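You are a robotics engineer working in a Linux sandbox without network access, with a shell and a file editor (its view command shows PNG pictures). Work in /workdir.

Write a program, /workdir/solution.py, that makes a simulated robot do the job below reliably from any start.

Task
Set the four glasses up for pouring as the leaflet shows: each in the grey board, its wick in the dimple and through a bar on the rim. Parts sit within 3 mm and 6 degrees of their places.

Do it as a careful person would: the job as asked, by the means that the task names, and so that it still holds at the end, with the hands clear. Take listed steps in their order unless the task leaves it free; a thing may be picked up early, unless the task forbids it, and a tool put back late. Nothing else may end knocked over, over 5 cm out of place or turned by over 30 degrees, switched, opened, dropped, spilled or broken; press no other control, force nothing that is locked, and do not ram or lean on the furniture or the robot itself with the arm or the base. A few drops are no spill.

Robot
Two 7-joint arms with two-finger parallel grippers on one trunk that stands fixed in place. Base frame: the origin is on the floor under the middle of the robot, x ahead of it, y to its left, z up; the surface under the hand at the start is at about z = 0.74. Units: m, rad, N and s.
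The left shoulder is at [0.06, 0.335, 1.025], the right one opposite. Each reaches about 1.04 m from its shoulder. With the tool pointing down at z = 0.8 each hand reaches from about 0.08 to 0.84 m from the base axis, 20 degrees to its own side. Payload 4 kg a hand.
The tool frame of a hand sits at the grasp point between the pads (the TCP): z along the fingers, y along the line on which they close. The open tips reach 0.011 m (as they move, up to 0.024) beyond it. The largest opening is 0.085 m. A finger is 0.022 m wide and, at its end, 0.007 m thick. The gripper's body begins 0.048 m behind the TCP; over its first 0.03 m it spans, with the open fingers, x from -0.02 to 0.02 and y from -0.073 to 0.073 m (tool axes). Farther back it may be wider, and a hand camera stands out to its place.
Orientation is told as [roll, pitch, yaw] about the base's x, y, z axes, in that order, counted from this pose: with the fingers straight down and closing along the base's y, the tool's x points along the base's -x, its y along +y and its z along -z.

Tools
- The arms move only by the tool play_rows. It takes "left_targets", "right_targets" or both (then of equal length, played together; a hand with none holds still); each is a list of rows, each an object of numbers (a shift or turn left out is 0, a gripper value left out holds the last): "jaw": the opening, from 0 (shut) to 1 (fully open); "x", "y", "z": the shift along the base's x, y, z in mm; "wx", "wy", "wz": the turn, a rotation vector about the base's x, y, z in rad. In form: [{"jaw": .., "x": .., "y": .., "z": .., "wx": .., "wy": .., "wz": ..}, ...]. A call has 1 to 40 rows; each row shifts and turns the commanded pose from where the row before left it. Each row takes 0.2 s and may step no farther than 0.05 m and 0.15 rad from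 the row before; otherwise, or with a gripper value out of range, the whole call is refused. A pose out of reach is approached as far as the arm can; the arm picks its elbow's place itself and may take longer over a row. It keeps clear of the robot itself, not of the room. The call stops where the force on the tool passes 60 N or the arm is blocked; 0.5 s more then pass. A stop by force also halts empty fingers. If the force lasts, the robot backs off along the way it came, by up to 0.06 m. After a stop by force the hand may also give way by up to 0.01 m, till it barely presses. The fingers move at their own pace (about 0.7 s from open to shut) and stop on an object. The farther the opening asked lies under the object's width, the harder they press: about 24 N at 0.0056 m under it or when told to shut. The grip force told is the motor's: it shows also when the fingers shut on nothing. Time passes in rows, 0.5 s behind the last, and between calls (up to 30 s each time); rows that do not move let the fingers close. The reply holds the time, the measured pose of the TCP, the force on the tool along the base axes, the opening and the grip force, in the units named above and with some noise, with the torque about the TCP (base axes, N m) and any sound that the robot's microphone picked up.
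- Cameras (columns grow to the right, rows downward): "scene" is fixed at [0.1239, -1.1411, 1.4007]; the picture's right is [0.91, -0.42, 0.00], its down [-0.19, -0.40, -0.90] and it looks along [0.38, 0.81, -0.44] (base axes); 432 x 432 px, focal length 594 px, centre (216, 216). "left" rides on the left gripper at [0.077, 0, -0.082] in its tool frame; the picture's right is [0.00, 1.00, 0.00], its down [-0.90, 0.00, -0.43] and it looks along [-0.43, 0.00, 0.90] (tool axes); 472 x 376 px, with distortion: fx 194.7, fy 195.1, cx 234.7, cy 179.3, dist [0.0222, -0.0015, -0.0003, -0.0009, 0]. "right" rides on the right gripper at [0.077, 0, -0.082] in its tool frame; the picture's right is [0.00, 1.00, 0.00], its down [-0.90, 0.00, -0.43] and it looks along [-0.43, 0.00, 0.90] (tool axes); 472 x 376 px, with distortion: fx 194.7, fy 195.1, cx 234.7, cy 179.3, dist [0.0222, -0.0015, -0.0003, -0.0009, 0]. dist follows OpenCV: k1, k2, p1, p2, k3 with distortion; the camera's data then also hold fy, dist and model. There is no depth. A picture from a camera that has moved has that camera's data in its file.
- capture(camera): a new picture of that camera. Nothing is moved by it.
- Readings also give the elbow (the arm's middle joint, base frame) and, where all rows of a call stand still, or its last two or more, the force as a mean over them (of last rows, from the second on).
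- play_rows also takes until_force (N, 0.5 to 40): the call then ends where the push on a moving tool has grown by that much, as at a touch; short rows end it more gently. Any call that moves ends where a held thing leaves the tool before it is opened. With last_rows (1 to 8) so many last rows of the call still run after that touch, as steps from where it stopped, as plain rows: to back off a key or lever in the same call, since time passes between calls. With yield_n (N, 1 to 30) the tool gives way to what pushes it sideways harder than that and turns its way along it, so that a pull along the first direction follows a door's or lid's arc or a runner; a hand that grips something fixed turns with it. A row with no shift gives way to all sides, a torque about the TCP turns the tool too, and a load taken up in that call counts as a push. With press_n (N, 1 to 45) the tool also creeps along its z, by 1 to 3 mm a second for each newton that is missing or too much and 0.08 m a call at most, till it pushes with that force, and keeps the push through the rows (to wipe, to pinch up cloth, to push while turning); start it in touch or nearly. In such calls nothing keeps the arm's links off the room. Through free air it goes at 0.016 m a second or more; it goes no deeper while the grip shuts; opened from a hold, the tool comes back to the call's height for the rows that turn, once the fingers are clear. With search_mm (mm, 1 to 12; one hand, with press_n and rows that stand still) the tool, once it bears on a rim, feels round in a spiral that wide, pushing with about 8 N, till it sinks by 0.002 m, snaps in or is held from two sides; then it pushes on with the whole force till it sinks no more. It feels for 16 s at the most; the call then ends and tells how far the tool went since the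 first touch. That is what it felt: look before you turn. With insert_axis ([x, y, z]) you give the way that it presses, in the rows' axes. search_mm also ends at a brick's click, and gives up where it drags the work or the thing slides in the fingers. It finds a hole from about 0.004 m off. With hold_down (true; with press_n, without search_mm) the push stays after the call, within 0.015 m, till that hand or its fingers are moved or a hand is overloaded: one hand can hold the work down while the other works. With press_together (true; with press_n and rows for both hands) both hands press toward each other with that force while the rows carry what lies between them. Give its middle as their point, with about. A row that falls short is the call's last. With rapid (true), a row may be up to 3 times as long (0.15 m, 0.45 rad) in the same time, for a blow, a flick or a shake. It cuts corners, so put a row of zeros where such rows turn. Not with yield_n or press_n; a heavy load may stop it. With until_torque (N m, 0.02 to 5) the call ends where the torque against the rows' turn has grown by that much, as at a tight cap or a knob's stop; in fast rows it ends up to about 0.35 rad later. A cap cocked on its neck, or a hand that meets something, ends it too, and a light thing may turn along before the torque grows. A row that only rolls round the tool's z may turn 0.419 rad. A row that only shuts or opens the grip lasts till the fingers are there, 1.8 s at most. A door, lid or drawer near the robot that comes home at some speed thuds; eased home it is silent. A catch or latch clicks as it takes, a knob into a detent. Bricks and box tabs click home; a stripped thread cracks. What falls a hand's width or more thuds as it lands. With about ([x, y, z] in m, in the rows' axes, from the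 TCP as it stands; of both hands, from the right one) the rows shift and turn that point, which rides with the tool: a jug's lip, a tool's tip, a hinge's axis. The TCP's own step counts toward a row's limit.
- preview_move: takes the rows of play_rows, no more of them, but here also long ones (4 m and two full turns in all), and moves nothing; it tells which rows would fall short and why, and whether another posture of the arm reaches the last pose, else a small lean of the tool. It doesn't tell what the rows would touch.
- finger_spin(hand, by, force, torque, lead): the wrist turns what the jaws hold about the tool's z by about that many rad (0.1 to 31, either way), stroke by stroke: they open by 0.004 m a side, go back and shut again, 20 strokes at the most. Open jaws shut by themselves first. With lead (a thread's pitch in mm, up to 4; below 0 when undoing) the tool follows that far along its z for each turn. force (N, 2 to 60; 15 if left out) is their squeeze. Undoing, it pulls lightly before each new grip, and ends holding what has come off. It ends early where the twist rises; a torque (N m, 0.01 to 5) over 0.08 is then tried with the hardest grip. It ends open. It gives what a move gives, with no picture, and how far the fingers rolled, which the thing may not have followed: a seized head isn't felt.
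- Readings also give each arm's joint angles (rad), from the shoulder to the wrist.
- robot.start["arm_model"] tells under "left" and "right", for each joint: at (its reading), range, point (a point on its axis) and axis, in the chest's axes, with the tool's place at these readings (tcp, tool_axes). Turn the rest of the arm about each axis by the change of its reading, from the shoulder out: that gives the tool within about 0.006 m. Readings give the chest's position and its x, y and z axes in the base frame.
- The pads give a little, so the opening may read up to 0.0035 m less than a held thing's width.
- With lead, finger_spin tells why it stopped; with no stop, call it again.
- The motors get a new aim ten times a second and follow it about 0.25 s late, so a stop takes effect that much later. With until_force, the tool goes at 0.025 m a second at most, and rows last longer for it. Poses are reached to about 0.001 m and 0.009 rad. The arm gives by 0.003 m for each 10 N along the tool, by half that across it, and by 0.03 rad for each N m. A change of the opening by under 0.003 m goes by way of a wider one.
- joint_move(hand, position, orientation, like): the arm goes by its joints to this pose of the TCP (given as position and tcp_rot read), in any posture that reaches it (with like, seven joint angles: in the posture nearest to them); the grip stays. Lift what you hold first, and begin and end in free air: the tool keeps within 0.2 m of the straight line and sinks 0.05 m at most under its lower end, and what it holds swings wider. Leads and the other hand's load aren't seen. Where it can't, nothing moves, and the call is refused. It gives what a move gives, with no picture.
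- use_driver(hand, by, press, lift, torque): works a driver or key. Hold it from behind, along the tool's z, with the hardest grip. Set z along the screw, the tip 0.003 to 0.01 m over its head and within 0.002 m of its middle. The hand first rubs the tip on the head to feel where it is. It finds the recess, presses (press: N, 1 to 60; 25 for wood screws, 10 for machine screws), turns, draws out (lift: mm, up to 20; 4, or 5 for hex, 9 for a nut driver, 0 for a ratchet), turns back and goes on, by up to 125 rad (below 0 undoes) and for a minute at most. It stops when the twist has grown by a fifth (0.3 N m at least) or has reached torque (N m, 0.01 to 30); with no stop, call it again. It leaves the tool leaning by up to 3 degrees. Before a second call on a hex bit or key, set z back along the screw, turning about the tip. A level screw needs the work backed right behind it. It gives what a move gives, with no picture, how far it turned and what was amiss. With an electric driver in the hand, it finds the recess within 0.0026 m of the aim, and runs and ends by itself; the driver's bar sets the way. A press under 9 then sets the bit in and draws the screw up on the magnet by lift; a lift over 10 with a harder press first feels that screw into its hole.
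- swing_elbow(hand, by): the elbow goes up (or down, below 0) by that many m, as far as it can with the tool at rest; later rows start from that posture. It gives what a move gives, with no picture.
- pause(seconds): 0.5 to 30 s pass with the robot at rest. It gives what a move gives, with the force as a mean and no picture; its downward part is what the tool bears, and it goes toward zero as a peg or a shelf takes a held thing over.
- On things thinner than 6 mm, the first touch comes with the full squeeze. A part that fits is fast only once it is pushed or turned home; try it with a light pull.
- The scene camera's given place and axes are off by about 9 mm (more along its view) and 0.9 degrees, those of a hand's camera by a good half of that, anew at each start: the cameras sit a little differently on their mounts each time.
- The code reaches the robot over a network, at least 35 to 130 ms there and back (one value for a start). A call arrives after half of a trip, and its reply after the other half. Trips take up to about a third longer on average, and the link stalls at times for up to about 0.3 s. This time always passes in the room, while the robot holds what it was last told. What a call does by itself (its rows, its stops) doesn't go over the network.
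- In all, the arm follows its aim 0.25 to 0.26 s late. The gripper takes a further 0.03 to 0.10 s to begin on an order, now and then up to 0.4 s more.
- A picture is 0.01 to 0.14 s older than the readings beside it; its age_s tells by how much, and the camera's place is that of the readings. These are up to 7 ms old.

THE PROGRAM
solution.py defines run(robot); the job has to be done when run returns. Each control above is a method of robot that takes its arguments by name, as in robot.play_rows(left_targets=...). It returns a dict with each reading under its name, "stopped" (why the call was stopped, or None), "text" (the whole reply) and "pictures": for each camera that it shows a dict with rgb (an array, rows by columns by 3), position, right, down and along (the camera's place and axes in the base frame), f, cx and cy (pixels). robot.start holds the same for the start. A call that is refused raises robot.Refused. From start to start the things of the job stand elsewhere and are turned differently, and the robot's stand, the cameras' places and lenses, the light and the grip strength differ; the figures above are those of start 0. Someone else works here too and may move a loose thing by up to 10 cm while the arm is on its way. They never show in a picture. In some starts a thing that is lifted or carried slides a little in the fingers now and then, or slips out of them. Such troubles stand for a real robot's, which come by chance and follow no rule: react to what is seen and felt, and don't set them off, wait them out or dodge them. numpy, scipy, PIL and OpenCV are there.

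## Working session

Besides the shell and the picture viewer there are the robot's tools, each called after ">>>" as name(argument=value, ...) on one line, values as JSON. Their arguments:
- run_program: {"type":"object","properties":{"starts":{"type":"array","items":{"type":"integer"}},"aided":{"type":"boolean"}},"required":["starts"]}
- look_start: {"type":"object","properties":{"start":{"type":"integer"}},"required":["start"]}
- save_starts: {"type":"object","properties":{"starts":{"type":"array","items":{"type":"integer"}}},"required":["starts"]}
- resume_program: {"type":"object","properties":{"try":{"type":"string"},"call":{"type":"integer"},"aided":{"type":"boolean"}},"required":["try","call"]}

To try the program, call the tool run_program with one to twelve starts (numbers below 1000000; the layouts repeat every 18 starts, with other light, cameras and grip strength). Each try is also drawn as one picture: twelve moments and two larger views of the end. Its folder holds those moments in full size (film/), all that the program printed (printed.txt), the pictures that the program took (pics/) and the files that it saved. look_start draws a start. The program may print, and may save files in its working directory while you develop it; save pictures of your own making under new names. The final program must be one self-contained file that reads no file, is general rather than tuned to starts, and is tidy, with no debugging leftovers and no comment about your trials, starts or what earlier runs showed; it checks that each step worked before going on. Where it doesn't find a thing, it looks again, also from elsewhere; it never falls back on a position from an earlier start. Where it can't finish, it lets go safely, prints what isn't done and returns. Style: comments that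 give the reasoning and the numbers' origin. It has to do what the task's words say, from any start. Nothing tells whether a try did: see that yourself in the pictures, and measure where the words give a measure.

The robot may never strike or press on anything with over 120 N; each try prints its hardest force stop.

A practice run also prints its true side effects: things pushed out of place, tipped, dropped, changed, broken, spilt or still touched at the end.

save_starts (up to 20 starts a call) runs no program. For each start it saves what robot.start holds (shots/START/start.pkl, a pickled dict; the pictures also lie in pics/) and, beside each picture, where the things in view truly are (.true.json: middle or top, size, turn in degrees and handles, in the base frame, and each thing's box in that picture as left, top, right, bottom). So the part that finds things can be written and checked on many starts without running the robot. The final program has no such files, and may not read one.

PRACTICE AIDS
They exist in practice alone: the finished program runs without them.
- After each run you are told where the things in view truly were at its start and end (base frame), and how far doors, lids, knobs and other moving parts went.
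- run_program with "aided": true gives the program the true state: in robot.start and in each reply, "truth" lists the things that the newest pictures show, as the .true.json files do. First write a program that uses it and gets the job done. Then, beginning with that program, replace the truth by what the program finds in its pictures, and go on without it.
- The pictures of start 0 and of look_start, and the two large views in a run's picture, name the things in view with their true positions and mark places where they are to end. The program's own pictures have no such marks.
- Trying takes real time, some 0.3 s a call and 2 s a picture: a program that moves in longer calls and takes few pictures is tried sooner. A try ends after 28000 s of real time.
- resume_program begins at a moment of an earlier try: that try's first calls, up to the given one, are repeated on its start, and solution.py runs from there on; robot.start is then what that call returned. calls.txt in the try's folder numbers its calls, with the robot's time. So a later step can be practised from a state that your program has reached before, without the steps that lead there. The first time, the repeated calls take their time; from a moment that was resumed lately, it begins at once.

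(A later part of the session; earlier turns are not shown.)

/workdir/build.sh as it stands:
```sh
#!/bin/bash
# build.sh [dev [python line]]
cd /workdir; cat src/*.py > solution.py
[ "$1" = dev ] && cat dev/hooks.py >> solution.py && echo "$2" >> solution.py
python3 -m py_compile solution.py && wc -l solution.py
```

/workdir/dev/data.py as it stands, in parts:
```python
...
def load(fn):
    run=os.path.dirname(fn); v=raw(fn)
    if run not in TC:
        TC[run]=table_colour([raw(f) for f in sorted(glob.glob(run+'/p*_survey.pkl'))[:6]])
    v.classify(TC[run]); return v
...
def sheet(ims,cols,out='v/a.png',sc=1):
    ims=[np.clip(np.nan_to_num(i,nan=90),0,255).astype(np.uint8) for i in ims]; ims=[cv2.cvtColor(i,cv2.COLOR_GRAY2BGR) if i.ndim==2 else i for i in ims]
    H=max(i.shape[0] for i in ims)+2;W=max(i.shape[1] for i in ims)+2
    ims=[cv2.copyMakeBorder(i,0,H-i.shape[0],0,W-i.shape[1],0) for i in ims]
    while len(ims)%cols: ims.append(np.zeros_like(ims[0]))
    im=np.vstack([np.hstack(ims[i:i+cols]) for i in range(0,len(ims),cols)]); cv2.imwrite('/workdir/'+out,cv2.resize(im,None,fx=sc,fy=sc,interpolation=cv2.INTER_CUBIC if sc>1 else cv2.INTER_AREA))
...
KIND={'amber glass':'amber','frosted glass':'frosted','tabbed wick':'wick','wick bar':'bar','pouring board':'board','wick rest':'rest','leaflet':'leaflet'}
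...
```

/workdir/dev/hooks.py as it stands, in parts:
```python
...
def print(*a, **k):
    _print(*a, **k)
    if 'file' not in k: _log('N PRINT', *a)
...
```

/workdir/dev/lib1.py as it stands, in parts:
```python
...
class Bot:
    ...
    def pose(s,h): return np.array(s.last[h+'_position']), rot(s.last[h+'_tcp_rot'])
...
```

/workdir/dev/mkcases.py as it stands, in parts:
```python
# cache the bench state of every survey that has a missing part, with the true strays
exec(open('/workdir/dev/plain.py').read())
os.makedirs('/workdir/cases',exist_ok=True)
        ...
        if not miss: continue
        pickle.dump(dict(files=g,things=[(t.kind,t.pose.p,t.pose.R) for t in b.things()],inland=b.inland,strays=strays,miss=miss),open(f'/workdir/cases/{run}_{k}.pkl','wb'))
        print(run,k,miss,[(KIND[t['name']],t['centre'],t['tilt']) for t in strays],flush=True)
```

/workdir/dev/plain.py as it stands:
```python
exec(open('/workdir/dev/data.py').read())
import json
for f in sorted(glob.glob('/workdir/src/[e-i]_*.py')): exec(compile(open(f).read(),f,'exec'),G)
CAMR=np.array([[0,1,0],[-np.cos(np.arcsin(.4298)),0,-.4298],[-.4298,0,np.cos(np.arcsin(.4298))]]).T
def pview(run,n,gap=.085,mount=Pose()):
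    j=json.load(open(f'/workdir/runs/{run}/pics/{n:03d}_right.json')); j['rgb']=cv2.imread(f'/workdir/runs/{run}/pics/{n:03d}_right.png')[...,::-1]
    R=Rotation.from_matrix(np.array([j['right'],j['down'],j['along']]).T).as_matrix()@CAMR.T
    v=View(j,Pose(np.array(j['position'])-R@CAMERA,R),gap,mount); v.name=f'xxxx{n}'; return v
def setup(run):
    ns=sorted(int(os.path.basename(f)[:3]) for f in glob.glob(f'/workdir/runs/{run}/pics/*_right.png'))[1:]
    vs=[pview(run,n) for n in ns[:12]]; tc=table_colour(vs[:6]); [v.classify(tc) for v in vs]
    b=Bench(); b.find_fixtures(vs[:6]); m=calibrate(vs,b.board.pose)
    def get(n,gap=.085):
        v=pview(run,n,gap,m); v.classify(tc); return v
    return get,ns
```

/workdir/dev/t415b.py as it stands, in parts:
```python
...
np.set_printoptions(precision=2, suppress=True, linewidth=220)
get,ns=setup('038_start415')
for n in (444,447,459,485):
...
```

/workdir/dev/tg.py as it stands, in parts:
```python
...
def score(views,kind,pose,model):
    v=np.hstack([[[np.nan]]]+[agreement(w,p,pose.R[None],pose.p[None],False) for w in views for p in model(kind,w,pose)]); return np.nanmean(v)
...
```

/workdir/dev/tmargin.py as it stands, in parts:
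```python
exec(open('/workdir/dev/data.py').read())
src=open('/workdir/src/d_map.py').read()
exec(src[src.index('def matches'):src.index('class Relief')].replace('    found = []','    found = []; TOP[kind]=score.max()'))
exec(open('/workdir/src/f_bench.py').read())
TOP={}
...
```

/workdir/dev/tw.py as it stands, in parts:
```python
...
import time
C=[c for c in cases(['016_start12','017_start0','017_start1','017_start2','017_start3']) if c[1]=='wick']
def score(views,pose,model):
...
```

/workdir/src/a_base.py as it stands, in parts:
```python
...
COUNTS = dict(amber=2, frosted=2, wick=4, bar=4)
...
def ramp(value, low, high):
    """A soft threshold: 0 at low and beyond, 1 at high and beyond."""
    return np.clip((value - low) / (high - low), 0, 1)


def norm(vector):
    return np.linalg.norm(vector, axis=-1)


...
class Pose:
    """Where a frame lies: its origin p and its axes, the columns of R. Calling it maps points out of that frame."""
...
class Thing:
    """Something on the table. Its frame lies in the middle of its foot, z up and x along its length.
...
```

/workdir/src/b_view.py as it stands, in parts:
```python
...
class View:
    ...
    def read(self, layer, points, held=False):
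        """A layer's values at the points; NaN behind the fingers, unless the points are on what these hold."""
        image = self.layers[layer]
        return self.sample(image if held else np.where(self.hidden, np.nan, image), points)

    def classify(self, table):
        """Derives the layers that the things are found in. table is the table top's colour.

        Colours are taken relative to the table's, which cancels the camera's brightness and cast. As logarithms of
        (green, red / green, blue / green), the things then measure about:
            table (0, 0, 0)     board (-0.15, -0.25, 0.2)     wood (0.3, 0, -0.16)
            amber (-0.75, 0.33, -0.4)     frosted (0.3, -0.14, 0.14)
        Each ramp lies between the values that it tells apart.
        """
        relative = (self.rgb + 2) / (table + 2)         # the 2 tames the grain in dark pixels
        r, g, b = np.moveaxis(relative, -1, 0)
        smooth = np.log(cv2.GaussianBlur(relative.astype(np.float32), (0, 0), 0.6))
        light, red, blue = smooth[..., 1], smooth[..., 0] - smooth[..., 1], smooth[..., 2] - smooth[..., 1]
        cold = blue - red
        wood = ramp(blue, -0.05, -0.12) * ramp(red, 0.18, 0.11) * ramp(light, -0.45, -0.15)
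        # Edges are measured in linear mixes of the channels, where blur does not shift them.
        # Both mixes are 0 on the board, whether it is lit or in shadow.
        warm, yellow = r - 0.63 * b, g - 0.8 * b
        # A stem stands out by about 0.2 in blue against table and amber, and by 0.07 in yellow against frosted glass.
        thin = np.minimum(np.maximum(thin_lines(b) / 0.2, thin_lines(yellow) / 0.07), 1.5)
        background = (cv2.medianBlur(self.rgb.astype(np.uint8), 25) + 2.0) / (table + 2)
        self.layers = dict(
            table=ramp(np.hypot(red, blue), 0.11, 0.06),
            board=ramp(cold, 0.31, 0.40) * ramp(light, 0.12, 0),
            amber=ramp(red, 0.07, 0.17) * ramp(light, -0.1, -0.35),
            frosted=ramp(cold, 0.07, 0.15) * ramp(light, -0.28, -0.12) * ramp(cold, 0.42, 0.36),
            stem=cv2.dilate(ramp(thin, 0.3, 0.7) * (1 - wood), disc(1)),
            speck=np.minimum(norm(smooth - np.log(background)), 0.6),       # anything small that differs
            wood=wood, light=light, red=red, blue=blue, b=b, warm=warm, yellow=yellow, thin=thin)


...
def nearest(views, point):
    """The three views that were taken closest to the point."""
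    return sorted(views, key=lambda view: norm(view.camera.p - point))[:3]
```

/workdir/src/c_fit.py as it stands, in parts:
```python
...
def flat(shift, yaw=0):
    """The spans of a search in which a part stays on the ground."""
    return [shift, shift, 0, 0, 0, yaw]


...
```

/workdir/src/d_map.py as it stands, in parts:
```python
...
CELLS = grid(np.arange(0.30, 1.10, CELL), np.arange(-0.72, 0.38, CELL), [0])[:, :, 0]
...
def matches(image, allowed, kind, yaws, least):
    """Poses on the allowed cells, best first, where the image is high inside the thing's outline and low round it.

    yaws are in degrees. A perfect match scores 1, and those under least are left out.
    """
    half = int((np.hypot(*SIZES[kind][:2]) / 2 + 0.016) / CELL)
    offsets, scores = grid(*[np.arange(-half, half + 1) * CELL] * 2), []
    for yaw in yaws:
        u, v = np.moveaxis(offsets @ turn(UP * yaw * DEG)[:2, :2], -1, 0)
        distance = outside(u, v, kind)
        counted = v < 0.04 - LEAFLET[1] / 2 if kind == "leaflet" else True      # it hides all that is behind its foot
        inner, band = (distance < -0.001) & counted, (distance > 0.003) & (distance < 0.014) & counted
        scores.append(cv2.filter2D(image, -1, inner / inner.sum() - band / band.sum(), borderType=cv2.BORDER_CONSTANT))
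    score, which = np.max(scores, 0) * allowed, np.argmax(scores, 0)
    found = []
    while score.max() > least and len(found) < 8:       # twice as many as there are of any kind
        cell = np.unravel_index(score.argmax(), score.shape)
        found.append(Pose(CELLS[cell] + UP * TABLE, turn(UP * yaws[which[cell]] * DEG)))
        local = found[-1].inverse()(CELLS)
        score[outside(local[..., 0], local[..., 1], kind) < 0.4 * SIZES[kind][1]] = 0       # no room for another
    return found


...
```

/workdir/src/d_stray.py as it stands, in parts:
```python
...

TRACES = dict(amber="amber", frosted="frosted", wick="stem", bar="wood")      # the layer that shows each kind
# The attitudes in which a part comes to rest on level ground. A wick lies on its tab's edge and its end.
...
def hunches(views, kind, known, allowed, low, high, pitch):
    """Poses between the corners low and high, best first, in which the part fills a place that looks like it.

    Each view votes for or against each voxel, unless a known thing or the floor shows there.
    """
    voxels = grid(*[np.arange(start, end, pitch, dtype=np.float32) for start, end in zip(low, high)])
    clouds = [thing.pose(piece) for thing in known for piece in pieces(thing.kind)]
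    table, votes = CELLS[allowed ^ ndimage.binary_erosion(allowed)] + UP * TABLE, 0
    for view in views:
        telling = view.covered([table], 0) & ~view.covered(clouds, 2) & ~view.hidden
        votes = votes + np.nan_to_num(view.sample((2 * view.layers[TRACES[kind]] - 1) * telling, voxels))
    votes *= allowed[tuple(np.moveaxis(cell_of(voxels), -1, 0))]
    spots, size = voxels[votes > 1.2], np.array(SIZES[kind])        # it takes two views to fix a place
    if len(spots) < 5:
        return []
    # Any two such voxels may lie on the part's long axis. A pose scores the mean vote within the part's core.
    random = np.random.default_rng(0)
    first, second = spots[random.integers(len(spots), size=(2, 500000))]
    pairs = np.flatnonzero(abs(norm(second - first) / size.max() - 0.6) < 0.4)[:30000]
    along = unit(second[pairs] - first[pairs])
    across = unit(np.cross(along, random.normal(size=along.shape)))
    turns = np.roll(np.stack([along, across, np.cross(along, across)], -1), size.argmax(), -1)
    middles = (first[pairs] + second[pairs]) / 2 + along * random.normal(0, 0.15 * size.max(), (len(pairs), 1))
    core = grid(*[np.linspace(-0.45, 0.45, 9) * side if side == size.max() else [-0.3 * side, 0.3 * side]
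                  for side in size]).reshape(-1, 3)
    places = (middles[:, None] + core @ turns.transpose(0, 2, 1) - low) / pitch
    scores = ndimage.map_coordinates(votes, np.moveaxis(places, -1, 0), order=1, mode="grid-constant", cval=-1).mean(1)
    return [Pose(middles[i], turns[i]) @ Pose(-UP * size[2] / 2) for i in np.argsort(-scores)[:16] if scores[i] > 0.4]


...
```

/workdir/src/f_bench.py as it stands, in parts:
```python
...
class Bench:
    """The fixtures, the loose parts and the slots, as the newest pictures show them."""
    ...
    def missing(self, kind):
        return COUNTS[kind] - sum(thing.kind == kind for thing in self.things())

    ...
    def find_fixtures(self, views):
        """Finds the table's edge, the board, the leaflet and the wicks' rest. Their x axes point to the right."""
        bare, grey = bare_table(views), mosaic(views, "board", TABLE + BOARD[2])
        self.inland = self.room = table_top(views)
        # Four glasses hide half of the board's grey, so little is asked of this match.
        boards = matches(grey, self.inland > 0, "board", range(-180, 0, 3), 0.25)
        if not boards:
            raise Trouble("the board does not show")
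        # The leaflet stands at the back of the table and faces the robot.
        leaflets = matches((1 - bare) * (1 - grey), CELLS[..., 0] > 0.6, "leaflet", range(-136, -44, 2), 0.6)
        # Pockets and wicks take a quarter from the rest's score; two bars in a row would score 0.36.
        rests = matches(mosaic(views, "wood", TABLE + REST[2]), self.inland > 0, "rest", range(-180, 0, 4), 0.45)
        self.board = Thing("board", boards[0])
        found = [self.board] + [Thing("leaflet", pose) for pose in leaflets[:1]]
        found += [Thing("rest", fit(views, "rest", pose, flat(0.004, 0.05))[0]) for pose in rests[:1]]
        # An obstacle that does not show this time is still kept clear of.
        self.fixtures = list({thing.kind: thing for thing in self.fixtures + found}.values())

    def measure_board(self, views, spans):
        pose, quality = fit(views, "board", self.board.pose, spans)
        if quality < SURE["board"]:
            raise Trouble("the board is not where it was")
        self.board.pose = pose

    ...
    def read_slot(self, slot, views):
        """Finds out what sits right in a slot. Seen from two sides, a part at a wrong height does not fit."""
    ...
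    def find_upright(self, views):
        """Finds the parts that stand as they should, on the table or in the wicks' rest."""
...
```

```bash
cd /workdir && python3 - <<'EOF'
import re
p='src/b_view.py'; s=open(p).read()
old='''            table (0, 0, 0)     board (-0.15, -0.25, 0.2)     wood (0.3, 0, -0.16)
            amber (-0.75, 0.33, -0.4)     frosted (0.3, -0.14, 0.14)
'''
print(old in s)
i=s.index('As logarithms of'); print(s[i-120:i+420])
EOF
cat > dev/tcases.py <<'EOF'
exec(open('/workdir/dev/plain.py').read())
src=open('/workdir/src/d_stray.py').read()
# variant of hunches that also tells its best score
exec(src.replace("    return [Pose(middles[i]","    SC.append(scores.max())\n    return [Pose(middles[i]").replace("if scores[i] > 0.4",""),G)
SC=[]
kinds=sys.argv[1].split(',')
def timber(v):
    l=v.layers; l['timber']=ramp(l['blue'],-.04,-.08)*ramp(l['red']+.5*l['blue'],.04,0)
def report(name,b,vs,kind,strays):
    out=[]
    for tr in (('wood','timber') if kind=='bar' else (TRACES[kind],)):
        TRACES[kind]=tr; dis=[]; s=''
        for _ in range(3):
            h=b.hunches(vs,kind,dis)
            if not h: s+=' none'; break
            t=Thing(kind,h[0]); d=min([norm(t.middle-u) for u in strays],default=9)
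            s+=f' {SC[-1]:.2f}@{d*1e3:.0f}'; dis.append(t)
        out.append(tr+':'+s)
    print(name,kind,' | '.join(out),flush=True)
for f in sorted(glob.glob('/workdir/cases/'+(sys.argv[2] if len(sys.argv)>2 else '')+'*.pkl')):
    c=pickle.load(open(f,'rb'))
    ks=[k for k in kinds if k in c['miss']]
    if not ks or '017_start3' in f: continue
    vs=[load(g) for g in c['files']]; [timber(v) for v in vs]
    b=Bench(); b.inland=c['inland']; th=[Thing(k,Pose(p,R)) for k,p,R in c['things']]
    b.fixtures=[t for t in th if t.kind not in COUNTS]; b.loose=[t for t in th if t.kind in COUNTS]
    for k in ks: report(os.path.basename(f)[:-4],b,vs,k,[np.array(t['centre']) for t in c['strays'] if KIND[t['name']]==k])
if 'bar' in kinds and len(sys.argv)<3:
    get,ns=setup('038_start415')
    for first in (444,489,535,580):
        i=ns.index(first); vs=[get(n) for n in ns[i:i+6]]; [timber(v) for v in vs]
        b=Bench(); b.find_fixtures(vs); b.measure_board(vs,flat(.01,.04))
        for k,slot in enumerate(b.slots): b.read_slot(slot,[get(n) for n in ns[i+6+2*k:i+8+2*k]])
        b.find_upright(vs); report(f'415_{first}',b,vs,'bar',[np.array([.474,-.388,.749])])
EOF
(python3 dev/tcases.py bar,amber,frosted > v/e1.txt 2>&1 & python3 dev/tcases.py wick 02 > v/e2.txt 2>&1; wait); cat v/e1.txt v/e2.txt
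```

```text
True
table top's colour.

        Colours are taken relative to the table's, which cancels the camera's brightness and cast. As logarithms of
        (green, red / green, blue / green), the things then measure about:
            table (0, 0, 0)     board (-0.15, -0.25, 0.2)     wood (0.3, 0, -0.16)
            amber (-0.75, 0.33, -0.4)     frosted (0.3, -0.14, 0.14)
        Each ramp lies between the values that it tells apart.
        """
        relative = (self.rgb + 2) / (table + 2)         # the 2 tames the grain in dark pixels
      
020_start11_1 amber amber: 1.85@10 -1.14@69 none
020_start11_1 frosted frosted: 5.08@2 -0.85@83 -0.22@31
020_start11_2 amber amber: 2.20@10 -1.02@58 none
020_start11_3 amber amber: 1.71@9 -1.14@69 none
020_start13_1 amber amber: 3.27@4 -1.31@29 none
020_start9_1 amber amber: 1.38@8 none
020_start9_1 frosted frosted: 4.28@1 none
021_start14_1 amber amber: 2.53@10 none
021_start14_1 frosted frosted: 3.89@2 3.89@5 none
021_start14_2 frosted frosted: 2.98@4 none
021_start16_1 amber amber: 3.98@2 none
021_start16_1 frosted frosted: 3.60@2 3.07@2 none
021_start16_2 frosted frosted: 2.99@3 2.97@4 none
025_start1_6 bar wood: 1.91@13 none | timber: 2.87@3 -0.11@471 -0.17@437
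025_start1_7 bar wood: none | timber: -0.29@370 -0.22@398 -0.20@408
025_start1_8 bar wood: none | timber: -0.31@393 -0.19@385 -0.29@362
025_start1_9 bar wood: none | timber: none
025_start21_11 bar wood: 1.71@2 none | timber: 3.59@3 none
025_start2_4 bar wood: 1.89@4 none | timber: 2.60@6 -0.92@416 none
025_start2_5 bar wood: 1.65@4 none | timber: 2.48@8 -0.11@366 -0.41@458
025_start2_6 bar wood: 1.68@5 none | timber: 2.56@5 0.05@9 -0.35@374
025_start2_7 bar wood: 1.86@1 none | timber: 2.59@6 -0.31@433 -0.53@392
028_start19_10 bar wood: 1.99@3 0.29@6 0.30@12 | timber: 2.76@6 0.39@7 none
028_start20_5 bar wood: 2.66@1 0.06@26 none | timber: 3.87@2 none
028_start22_10 bar wood: 5.12@6 none | timber: 5.80@2 -1.05@7 none
415_444 bar wood: -0.10@5 none | timber: 2.57@3 none
415_489 bar wood: 0.14@7 none | timber: 4.22@2 none
415_535 bar wood: -0.00@5 none | timber: 2.48@3 none
415_580 bar wood: -0.01@7 none | timber: 3.00@4 none
025_start1_3 wick stem: 3.60@3 1.16@116 1.17@114
025_start1_4 wick stem: 3.76@2 1.44@277 1.15@200
025_start1_5 wick stem: 3.41@4 2.60@5 1.20@114
025_start21_2 wick stem: 4.06@3 0.61@427 0.38@107
025_start21_3 wick stem: 2.70@2 0.62@132 0.65@114
025_start21_4 wick stem: 2.39@6 0.61@59 0.45@23
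025_start2_1 wick stem: 3.42@5 1.26@204 0.91@117
025_start2_2 wick stem: 4.70@2 3.55@2 1.48@124
025_start2_3 wick stem: 3.89@11 2.88@1 1.24@41
026_start1_1 wick stem: 3.49@3 1.57@112 1.41@110
026_start1_2 wick stem: 3.23@5 1.27@115 1.04@114
027_start1_1 wick stem: 4.43@0 1.12@145 0.96@152
028_start19_1 wick stem: 2.59@12 0.57@88 0.42@73
028_start19_10 wick stem: 4.54@2 1.20@165 1.00@62
028_start19_2 wick stem: 4.45@1 0.48@85 0.28@101
028_start19_3 wick stem: 4.29@4 0.77@87 0.51@164
028_start19_4 wick stem: 4.78@2 0.88@87 0.67@77
028_start19_9 wick stem: 4.52@3 0.57@86 0.51@161
028_start20_2 wick stem: 2.65@3 0.82@240 0.74@167
028_start20_3 wick stem: 3.16@6 0.85@112 0.78@115
028_start22_10 wick stem: 1.12@2 0.77@132 0.85@595
028_start22_7 wick stem: 1.80@10 0.94@389 0.72@474
028_start22_8 wick stem: 3.95@6 1.05@3 0.93@328
028_start22_9 wick stem: 1.51@4 1.40@316 0.87@593
```

```bash
cd /workdir && python3 - <<'EOF'
p='src/b_view.py'; s=open(p).read()
s=s.replace('''            table (0, 0, 0)     board (-0.15, -0.25, 0.2)     wood (0.3, 0, -0.16)
            amber (-0.75, 0.33, -0.4)     frosted (0.3, -0.14, 0.14)
''','''            table (0, 0, 0)     board (-0.15, -0.25, 0.2)     wood (0.3, 0, -0.16 to -0.1)
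            wood in shade (-0.8, 0.1, -0.35)     amber (-0.75, 0.33, -0.4)     frosted (0.3, -0.14, 0.14)
''')
s=s.replace('''            stem=cv2.dilate(''','''            timber=ramp(blue, -0.04, -0.08) * ramp(red + blue / 2, 0.04, 0),       # wood, lit or in shade
            stem=cv2.dilate(''')
open(p,'w').write(s)
p='src/d_stray.py'; s=open(p).read()
s=s.replace('wick="stem", bar="wood")      #','wick="stem", bar="timber")      #')
open(p,'w').write(s)
EOF
grep -n timber src/*.py; cat > dev/tmargin2.py <<'EOF'
exec(open('/workdir/dev/plain.py').read())
src=open('/workdir/src/d_map.py').read()
exec(src.replace("        found.append(Pose(CELLS[cell]","        LOG.append((kind,round(float(score.max()),2)))\n        found.append(Pose(CELLS[cell]"),G)
_fit=fit
def fit(views,kind,*a,**k):
    p,q=_fit(views,kind,*a,**k); LOG.append(('q'+kind,round(float(q),2))); return p,q
for run in sys.argv[1:]:
    LOG=[]; get,ns=setup(run); LOG=[]
    vs=[get(n) for n in ns[:6]]; b=Bench(); b.find_fixtures(vs); b.measure_board(vs,flat(.01,.04)); b.find_upright(vs)
    def nth(k,n):
        v=sorted([s for kk,s in LOG if kk==k],reverse=True); return f"{k} {v[n-1] if len(v)>=n else None}"+(f"/{v[n]}" if len(v)>n else '')
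    bar=[t for t in b.loose if t.kind=='bar'][0]; v=nearest(vs,bar.pose.p)[0]; pts=bar.pose(np.array([[x,0,.015] for x in (-.02,-.01,.01,.02)]))
    print(run[-3:],*[nth(k,n) for k,n in (('board',1),('leaflet',1),('rest',1),('amber',2),('frosted',2),('bar',4),('qamber',2),('qfrosted',2),('qbar',4),('qwick',4))],'blue %.2f light %.2f'%(v.read('blue',pts).mean(),v.read('light',pts).mean()),[k for k in COUNTS if b.missing(k)],sep=' | ',flush=True)
EOF
(python3 dev/tmargin2.py $(ls runs | grep ^036) > v/e1.txt 2>&1 & python3 dev/tmargin2.py $(ls runs | grep ^038) > v/e2.txt 2>&1; wait); cat v/e1.txt v/e2.txt
```

```text
src/b_view.py:87:            timber=ramp(blue, -0.04, -0.08) * ramp(red + blue / 2, 0.04, 0),       # wood, lit or in shade
src/d_stray.py:5:TRACES = dict(amber="amber", frosted="frosted", wick="stem", bar="timber")      # the layer that shows each kind
302 | board 0.98/0.28 | leaflet 0.89 | rest 0.79 | amber 0.57 | frosted 0.86/0.44 | bar 0.95 | qamber 0.58 | qfrosted 0.44/0.21 | qbar 0.7 | qwick 0.54 | blue -0.15 light 0.41 | []
303 | board 0.98/0.27 | leaflet 0.91 | rest 0.74 | amber 0.56 | frosted 0.71/0.58 | bar 0.96 | qamber 0.52 | qfrosted 0.53/0.18 | qbar 0.69 | qwick 0.56 | blue -0.19 light 0.48 | []
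305 | board 0.97/0.27 | leaflet 0.95 | rest 0.78 | amber 0.69 | frosted 0.72/0.36 | bar 0.96 | qamber 0.6 | qfrosted 0.47/0.08 | qbar 0.72 | qwick 0.51 | blue -0.20 light 0.31 | []
306 | board 0.96/0.26 | leaflet 0.97 | rest 0.75 | amber 0.7 | frosted 0.74/0.45 | bar 0.9 | qamber 0.63 | qfrosted 0.47/0.11 | qbar 0.69 | qwick 0.4 | blue -0.21 light 0.34 | []
308 | board 0.98/0.28 | leaflet 0.93 | rest 0.72 | amber 0.62 | frosted 0.73/0.43 | bar 0.93 | qamber 0.51 | qfrosted 0.48/0.19 | qbar 0.69 | qwick 0.57 | blue -0.20 light 0.25 | []
309 | board 0.98/0.28 | leaflet 0.93 | rest 0.76 | amber 0.67 | frosted 0.59 | bar 0.91 | qamber 0.54 | qfrosted 0.5 | qbar 0.7 | qwick 0.37 | blue -0.19 light 0.30 | []
310 | board 0.98/0.28 | leaflet 0.9 | rest 0.76 | amber 0.69 | frosted 0.73/0.39 | bar 0.94 | qamber 0.54 | qfrosted 0.49/0.19 | qbar 0.69 | qwick 0.57 | blue -0.20 light 0.32 | []
311 | board 0.98/0.27 | leaflet 0.86 | rest 0.77 | amber 0.71 | frosted 0.67/0.53 | bar 0.96 | qamber 0.55 | qfrosted 0.44/0.22 | qbar 0.7 | qwick 0.57 | blue -0.18 light 0.34 | []
312 | board 0.95/0.27 | leaflet 0.94 | rest 0.74 | amber 0.68 | frosted 0.77 | bar 0.96 | qamber 0.5 | qfrosted 0.44 | qbar 0.68 | qwick 0.43 | blue -0.16 light 0.26 | []
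313 | board 0.97/0.27 | leaflet 0.93 | rest 0.73 | amber 0.67 | frosted 0.62/0.38 | bar 0.9 | qamber 0.55 | qfrosted 0.47/0.28 | qbar 0.68 | qwick 0.47 | blue -0.19 light 0.30 | []
314 | board 0.98/0.27 | leaflet 0.91 | rest 0.75 | amber 0.68 | frosted 0.58/0.44 | bar 0.93 | qamber 0.51 | qfrosted 0.46/0.21 | qbar 0.69 | qwick 0.46 | blue -0.17 light 0.32 | []
317 | board 0.95/0.27 | leaflet 0.97 | rest 0.71 | amber 0.65 | frosted 0.7 | bar 0.93 | qamber 0.43 | qfrosted 0.51 | qbar 0.67 | qwick 0.48 | blue -0.17 light 0.32 | []
405 | board 0.98/0.28 | leaflet 0.92 | rest 0.65 | amber 0.63 | frosted 0.65/0.44 | bar 0.9 | qamber 0.66 | qfrosted 0.53/0.16 | qbar 0.67 | qwick 0.52 | blue -0.16 light 0.18 | []
406 | board 0.95/0.26 | leaflet 0.96 | rest 0.72 | amber 0.57 | frosted 0.73 | bar 0.9 | qamber 0.46 | qfrosted 0.53 | qbar 0.69 | qwick 0.45 | blue -0.18 light 0.34 | []
407 | board 0.96/0.27 | leaflet 0.95 | rest 0.76 | amber 0.67 | frosted 0.72 | bar 0.95 | qamber 0.58 | qfrosted 0.43 | qbar 0.69 | qwick 0.54 | blue -0.19 light 0.31 | []
408 | board 0.97/0.27 | leaflet 0.96 | rest 0.76 | amber 0.66 | frosted 0.63/0.38 | bar 0.94 | qamber 0.47 | qfrosted 0.55/0.11 | qbar 0.69 | qwick 0.39 | blue -0.19 light 0.31 | []
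409 | board 0.98/0.27 | leaflet 0.92 | rest 0.7 | amber 0.66 | frosted 0.71/0.52 | bar 0.86 | qamber 0.54 | qfrosted 0.5/0.22 | qbar 0.67 | qwick 0.53 | blue -0.16 light 0.29 | []
410 | board 0.98/0.28 | leaflet 0.9 | rest 0.7 | amber 0.6 | frosted 0.86/0.42 | bar 0.81 | qamber 0.56 | qfrosted 0.39/0.18 | qbar 0.66 | qwick 0.51 | blue -0.18 light 0.22 | []
411 | board 0.98/0.28 | leaflet 0.89 | rest 0.54 | amber 0.6 | frosted 0.71/0.46 | bar 0.7 | qamber 0.6 | qfrosted 0.55/0.14 | qbar 0.67 | qwick 0.65 | blue -0.17 light 0.30 | []
412 | board 0.97/0.27 | leaflet 0.92 | rest 0.74 | amber 0.53 | frosted 0.71 | bar 0.95 | qamber 0.54 | qfrosted 0.55 | qbar 0.7 | qwick 0.48 | blue -0.19 light 0.36 | []
413 | board 0.97/0.27 | leaflet 0.96 | rest 0.74 | amber 0.68 | frosted 0.68/0.4 | bar 0.93 | qamber 0.57 | qfrosted 0.46/0.08 | qbar 0.68 | qwick 0.51 | blue -0.19 light 0.33 | []
414 | board 0.95/0.26 | leaflet 0.98 | rest 0.66 | amber 0.68 | frosted 0.75/0.38 | bar 0.81 | qamber 0.48 | qfrosted 0.42/0.09 | qbar 0.65 | qwick 0.39 | blue -0.17 light 0.31 | []
415 | board 0.98/0.28 | leaflet 0.89 | rest 0.72 | amber 0.6 | frosted 0.74/0.44 | bar 0.84 | qamber 0.65 | qfrosted 0.53/0.17 | qbar 0.69 | qwick 0.56 | blue -0.15 light 0.41 | []
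416 | board 0.98/0.28 | leaflet 0.91 | rest 0.73 | amber 0.62 | frosted 0.7/0.42 | bar 0.9 | qamber 0.58 | qfrosted 0.49/0.23 | qbar 0.71 | qwick 0.58 | blue -0.19 light 0.37 | []
```

```bash
cd /workdir && sed 's/^for run in sys.argv\[1:\]:/_m=mosaic\ndef mosaic(v,l,h): return _m(v,"timber" if l=="wood" else l,h)\nfor run in sys.argv[1:]:/' dev/tmargin2.py > dev/tmargin3.py
(python3 dev/tmargin3.py 036_start302 036_start303 036_start308 036_start313 036_start317 > v/e1.txt 2>&1 & python3 dev/tmargin3.py 038_start405 038_start410 038_start411 038_start414 038_start415 > v/e2.txt 2>&1; wait); cat v/e1.txt v/e2.txt
cat > dev/t411.py <<'EOF'
exec(open('/workdir/dev/plain.py').read())
get,ns=setup('038_start411'); vs=[get(n) for n in ns[:6]]
sheet([vs[1].rgb[...,::-1],vs[1].layers['wood']*255,vs[1].layers['timber']*255,vs[0].rgb[...,::-1],vs[0].layers['wood']*255,vs[0].layers['timber']*255],3)
EOF
python3 dev/t411.py
```

```text
302 | board 0.98/0.28 | leaflet 0.89 | rest 0.8 | amber 0.57 | frosted 0.86/0.44 | bar 0.91 | qamber 0.58 | qfrosted 0.44/0.21 | qbar 0.7 | qwick 0.54 | blue -0.15 light 0.41 | []
303 | board 0.98/0.27 | leaflet 0.91 | rest 0.76 | amber 0.56 | frosted 0.71/0.58 | bar 0.89 | qamber 0.52 | qfrosted 0.53/0.18 | qbar 0.69 | qwick 0.56 | blue -0.19 light 0.48 | []
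308 | board 0.98/0.28 | leaflet 0.93 | rest 0.77/0.51 | amber 0.62 | frosted 0.73/0.43 | bar 0.92 | qamber 0.51 | qfrosted 0.48/0.19 | qbar 0.69 | qwick 0.57 | blue -0.20 light 0.25 | []
313 | board 0.97/0.27 | leaflet 0.93 | rest 0.78 | amber 0.67 | frosted 0.62/0.38 | bar 0.87 | qamber 0.55 | qfrosted 0.47/0.28 | qbar 0.68 | qwick 0.47 | blue -0.18 light 0.30 | []
317 | board 0.95/0.27 | leaflet 0.97 | rest 0.75 | amber 0.65 | frosted 0.7 | bar 0.9 | qamber 0.43 | qfrosted 0.51 | qbar 0.67 | qwick 0.48 | blue -0.17 light 0.32 | []
405 | board 0.98/0.28 | leaflet 0.92 | rest 0.76 | amber 0.63 | frosted 0.65/0.44 | bar 0.92 | qamber 0.66 | qfrosted 0.53/0.16 | qbar 0.67 | qwick 0.52 | blue -0.16 light 0.18 | []
410 | board 0.98/0.28 | leaflet 0.9 | rest 0.77 | amber 0.6 | frosted 0.86/0.42 | bar 0.92 | qamber 0.56 | qfrosted 0.39/0.18 | qbar 0.66 | qwick 0.51 | blue -0.18 light 0.22 | []
411 | board 0.98/0.28 | leaflet 0.89 | rest 0.69 | amber 0.6 | frosted 0.71/0.46 | bar 0.87 | qamber 0.6 | qfrosted 0.55/0.14 | qbar 0.67 | qwick 0.65 | blue -0.17 light 0.30 | []
414 | board 0.95/0.26 | leaflet 0.98 | rest 0.76 | amber 0.68 | frosted 0.75/0.38 | bar 0.9 | qamber 0.48 | qfrosted 0.42/0.09 | qbar 0.65 | qwick 0.39 | blue -0.17 light 0.31 | []
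415 | board 0.98/0.28 | leaflet 0.89 | rest 0.8 | amber 0.6 | frosted 0.74/0.44 | bar 0.95 | qamber 0.65 | qfrosted 0.53/0.17 | qbar 0.69 | qwick 0.56 | blue -0.15 light 0.41 | []
```

View /workdir/v/a.png

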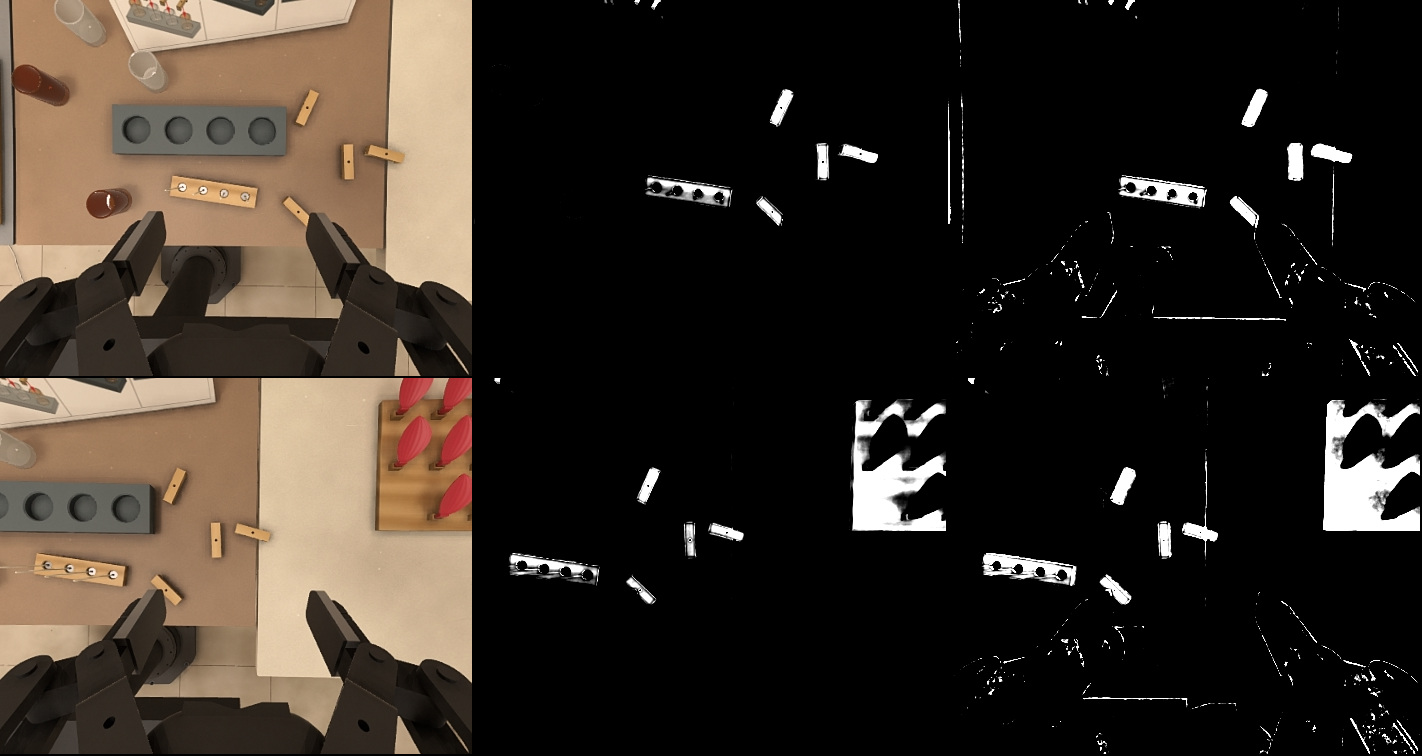

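```bash
cd /workdir && cp v/e2.txt v/junk.txt && python3 - <<'EOF'
p='src/b_view.py'; s=open(p).read()
s=s.replace('''            timber=ramp(blue, -0.04, -0.08) * ramp(red + blue / 2, 0.04, 0),       # wood, lit or in shade
''','')
s=s.replace('''        wood = ramp(blue, -0.05, -0.12) * ramp(red, 0.18, 0.11) * ramp(light, -0.45, -0.15)
''','''        wood = ramp(blue, -0.04, -0.08) * ramp(red + blue / 2, 0.04, 0)      # lit or in shade; amber is redder
''')
open(p,'w').write(s)
p='src/d_stray.py'; s=open(p).read()
s=s.replace('bar="timber")','bar="wood")'); open(p,'w').write(s)
p='src/f_bench.py'; s=open(p).read()
s=s.replace("two bars in a row would score 0.36.","two bars in a row would score 0.5.").replace('"rest", range(-180, 0, 4), 0.45)','"rest", range(-180, 0, 4), 0.55)'); open(p,'w').write(s)
EOF
sed -i "s/(('wood','timber') if kind=='bar' else (TRACES\[kind\],))/(TRACES[kind],)/" dev/tcases.py
(python3 dev/tcases.py wick 025 > v/e1.txt 2>&1; python3 dev/tcases.py wick 026 >> v/e1.txt 2>&1;  python3 dev/tcases.py wick 027 >> v/e1.txt 2>&1 ) & python3 dev/tcases.py wick 028 > v/e2.txt 2>&1; wait; cat v/e1.txt v/e2.txt
```

```text
025_start1_3 wick stem: 3.70@2 1.15@114 0.99@220
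025_start1_4 wick stem: 3.84@1 1.45@205 1.36@281
025_start1_5 wick stem: 3.29@2 2.59@5 1.12@118
025_start21_2 wick stem: 4.06@3 0.61@427 0.38@107
025_start21_3 wick stem: 2.70@2 0.62@132 0.65@114
025_start21_4 wick stem: 2.39@6 0.61@59 0.45@23
025_start2_1 wick stem: 3.34@10 1.25@203 1.18@119
025_start2_2 wick stem: 4.72@2 3.33@2 1.46@122
025_start2_3 wick stem: 3.83@4 2.90@2 1.17@43
026_start1_1 wick stem: 3.50@2 1.55@116 1.01@222
026_start1_2 wick stem: 3.44@1 1.36@116 1.16@169
027_start1_1 wick stem: 4.43@0 1.12@145 0.96@152
028_start19_1 wick stem: 2.74@8 0.50@87 0.52@75
028_start19_10 wick stem: 4.45@1 1.03@164 0.93@49
028_start19_2 wick stem: 4.59@2 0.42@104 0.40@79
028_start19_3 wick stem: 4.29@4 0.77@87 0.51@164
028_start19_4 wick stem: 4.75@5 0.70@85 0.53@78
028_start19_9 wick stem: 4.57@5 0.81@88 0.41@76
028_start20_2 wick stem: 2.72@5 0.81@240 0.55@58
028_start20_3 wick stem: 3.20@2 0.89@110 0.67@116
028_start22_10 wick stem: 1.12@2 0.77@132 0.85@595
028_start22_7 wick stem: 1.80@10 0.94@389 0.72@474
028_start22_8 wick stem: 3.99@2 1.09@5 0.95@329
028_start22_9 wick stem: 1.40@4 1.40@316 0.87@588
```

```bash
cd /workdir && ./build.sh dev "" && cat dev/lg.sh dev/st.sh; sed -n 385,397p runs/038_start415/calls.txt
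```

```text
1788 solution.py
#!/bin/bash
# lg.sh run pattern before after [nth]
n=$(grep -n "$2" /workdir/runs/$1/log.txt | cut -d: -f1 | sed -n "${5:-1}p")
sed -n "$((n-$3>0?n-$3:1)),$((n+$4))p" /workdir/runs/$1/log.txt | grep -v " pic " | sed -E 's/J=\[[^]]*\]//; s/play_ n=//; s/stopped.*changed/STOP/; s/ +/ /g' | cut -c1-190
#!/bin/bash
for r in "$@"; do echo "== $r"; grep -n "^N" /workdir/runs/$r/log.txt | grep "stray\|hunch\|DROP\|PRINT\|put\|plan\|trouble" | grep -v "Not done" | cut -c1-150 | sed 's/  */ /g; s/:N / /; s/\[ /[/g'; done
385 603.7 s pause
386 603.8 s capture
387 604.6 s play_rows
388 607.6 s play_rows
389 608.7 s pause
390 608.7 s capture
391 610.0 s play_rows
392 611.2 s play_rows
393 612.6 s play_rows
394 615.8 s play_rows
395 616.8 s pause
396 619.7 s play_rows
397 621.7 s play_rows
```

>>> resume_program(try="038_start415", call=395, aided=true)

```text
start 415: the program ran to its end; ended at 874 s after 154 calls; force stops 0; side effects: none; picture: runs/039_start415/film.png
truly, at the start (base frame, m): amber glass middle [0.532, -0.015, 0.769], turned -136.0 degrees; tabbed wick middle [0.505, -0.181, 0.795], turned -83.0 degrees; wick bar middle [0.499, -0.38, 0.747], turned -163.0 degrees; frosted glass middle [0.487, 0.091, 0.769], turned -91.0 degrees; tabbed wick middle [0.51, -0.223, 0.795], turned -83.0 degrees; wick bar middle [0.542, -0.47, 0.747], turned 53.0 degrees; frosted glass middle [0.502, -0.105, 0.769], turned 3.0 degrees; tabbed wick middle [0.515, -0.265, 0.795], turned -83.0 degrees; wick bar middle [0.446, -0.3, 0.747], turned 90.0 degrees; amber glass middle [0.624, 0.004, 0.769], turned 149.0 degrees; tabbed wick middle [0.52, -0.307, 0.795], turned -83.0 degrees; wick bar middle [0.44, -0.484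, 0.747], turned 40.0 degrees; wick rest middle [0.512, -0.244, 0.746], turned -83.0 degrees; pouring board middle [0.63, -0.22, 0.752], turned -90.0 degrees; gift tray middle [0.602, 0.325, 0.755], turned -90.0 degrees
truly, at the end (base frame, m): amber glass middle [0.63, -0.341, 0.781], turned -91.0 degrees; tabbed wick middle [0.631, -0.1, 0.804], turned -40.0 degrees; wick bar middle [0.63, -0.099, 0.811], turned -180.0 degrees; frosted glass middle [0.63, -0.261, 0.781], turned -51.0 degrees; tabbed wick middle [0.63, -0.181, 0.804], turned -41.0 degrees; wick bar middle [0.63, -0.261, 0.811], turned 0.0 degrees; frosted glass middle [0.63, -0.181, 0.781], turned -13.0 degrees; tabbed wick middle [0.631, -0.261, 0.803], turned -40.0 degrees; wick bar middle [0.629, -0.18, 0.811], turned 180.0 degrees; amber glass middle [0.631, -0.1, 0.781], turned 149.0 degrees; tabbed wick middle [0.631, -0.341, 0.804], turned -81.0 degrees; wick bar middle [0.631, -0.34, 0.811], turned 0.0 degrees; wick rest middle [0.512, -0.244, 0.746], turned -83.0 degrees; pouring board middle [0.63, -0.22, 0.752], turned -90.0 degrees; gift tray middle [0.602, 0.325, 0.755], turned -90.0 degrees
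All four glasses are set up.
```

```bash
cd /workdir && ./dev/st.sh 039_start415; tail -3 solution.py
```

```text
== 039_start415
66 hunches bar 16 [474.7 -385.6 748. ]
75 hunches bar 16 [468.9 -387.2 748.2]
76 stray bar [474. -387.9 749. ] tilt 94->90 z [-4. 9. -1.] q=0.58 err [-0. 0.1 0. ] ttilt 90
77 plan bar [477.4 -394.6 749. ] [117. -30. -0.] 0.068
89 put bar [540. -432. 740.] tilt 0 [30. 60. -0.]
94 plan bar [540. -432. 740.] [-60. 15. -0.] 0.018
168 PRINT All four glasses are set up.
    r = _pick3(s, thing, grasp); _S['repicked'] = True; return r
Hand.pick = _pick4
```

```bash
cd /workdir && ./build.sh dev "DROPS = {'bar': (1, 3, 5, 7), 'wick': (2, 4), 'glass': (2,)}; ROUNDS = 16; TRIES = 3; SHARE = 0.9"
```

```text
1788 solution.py
```

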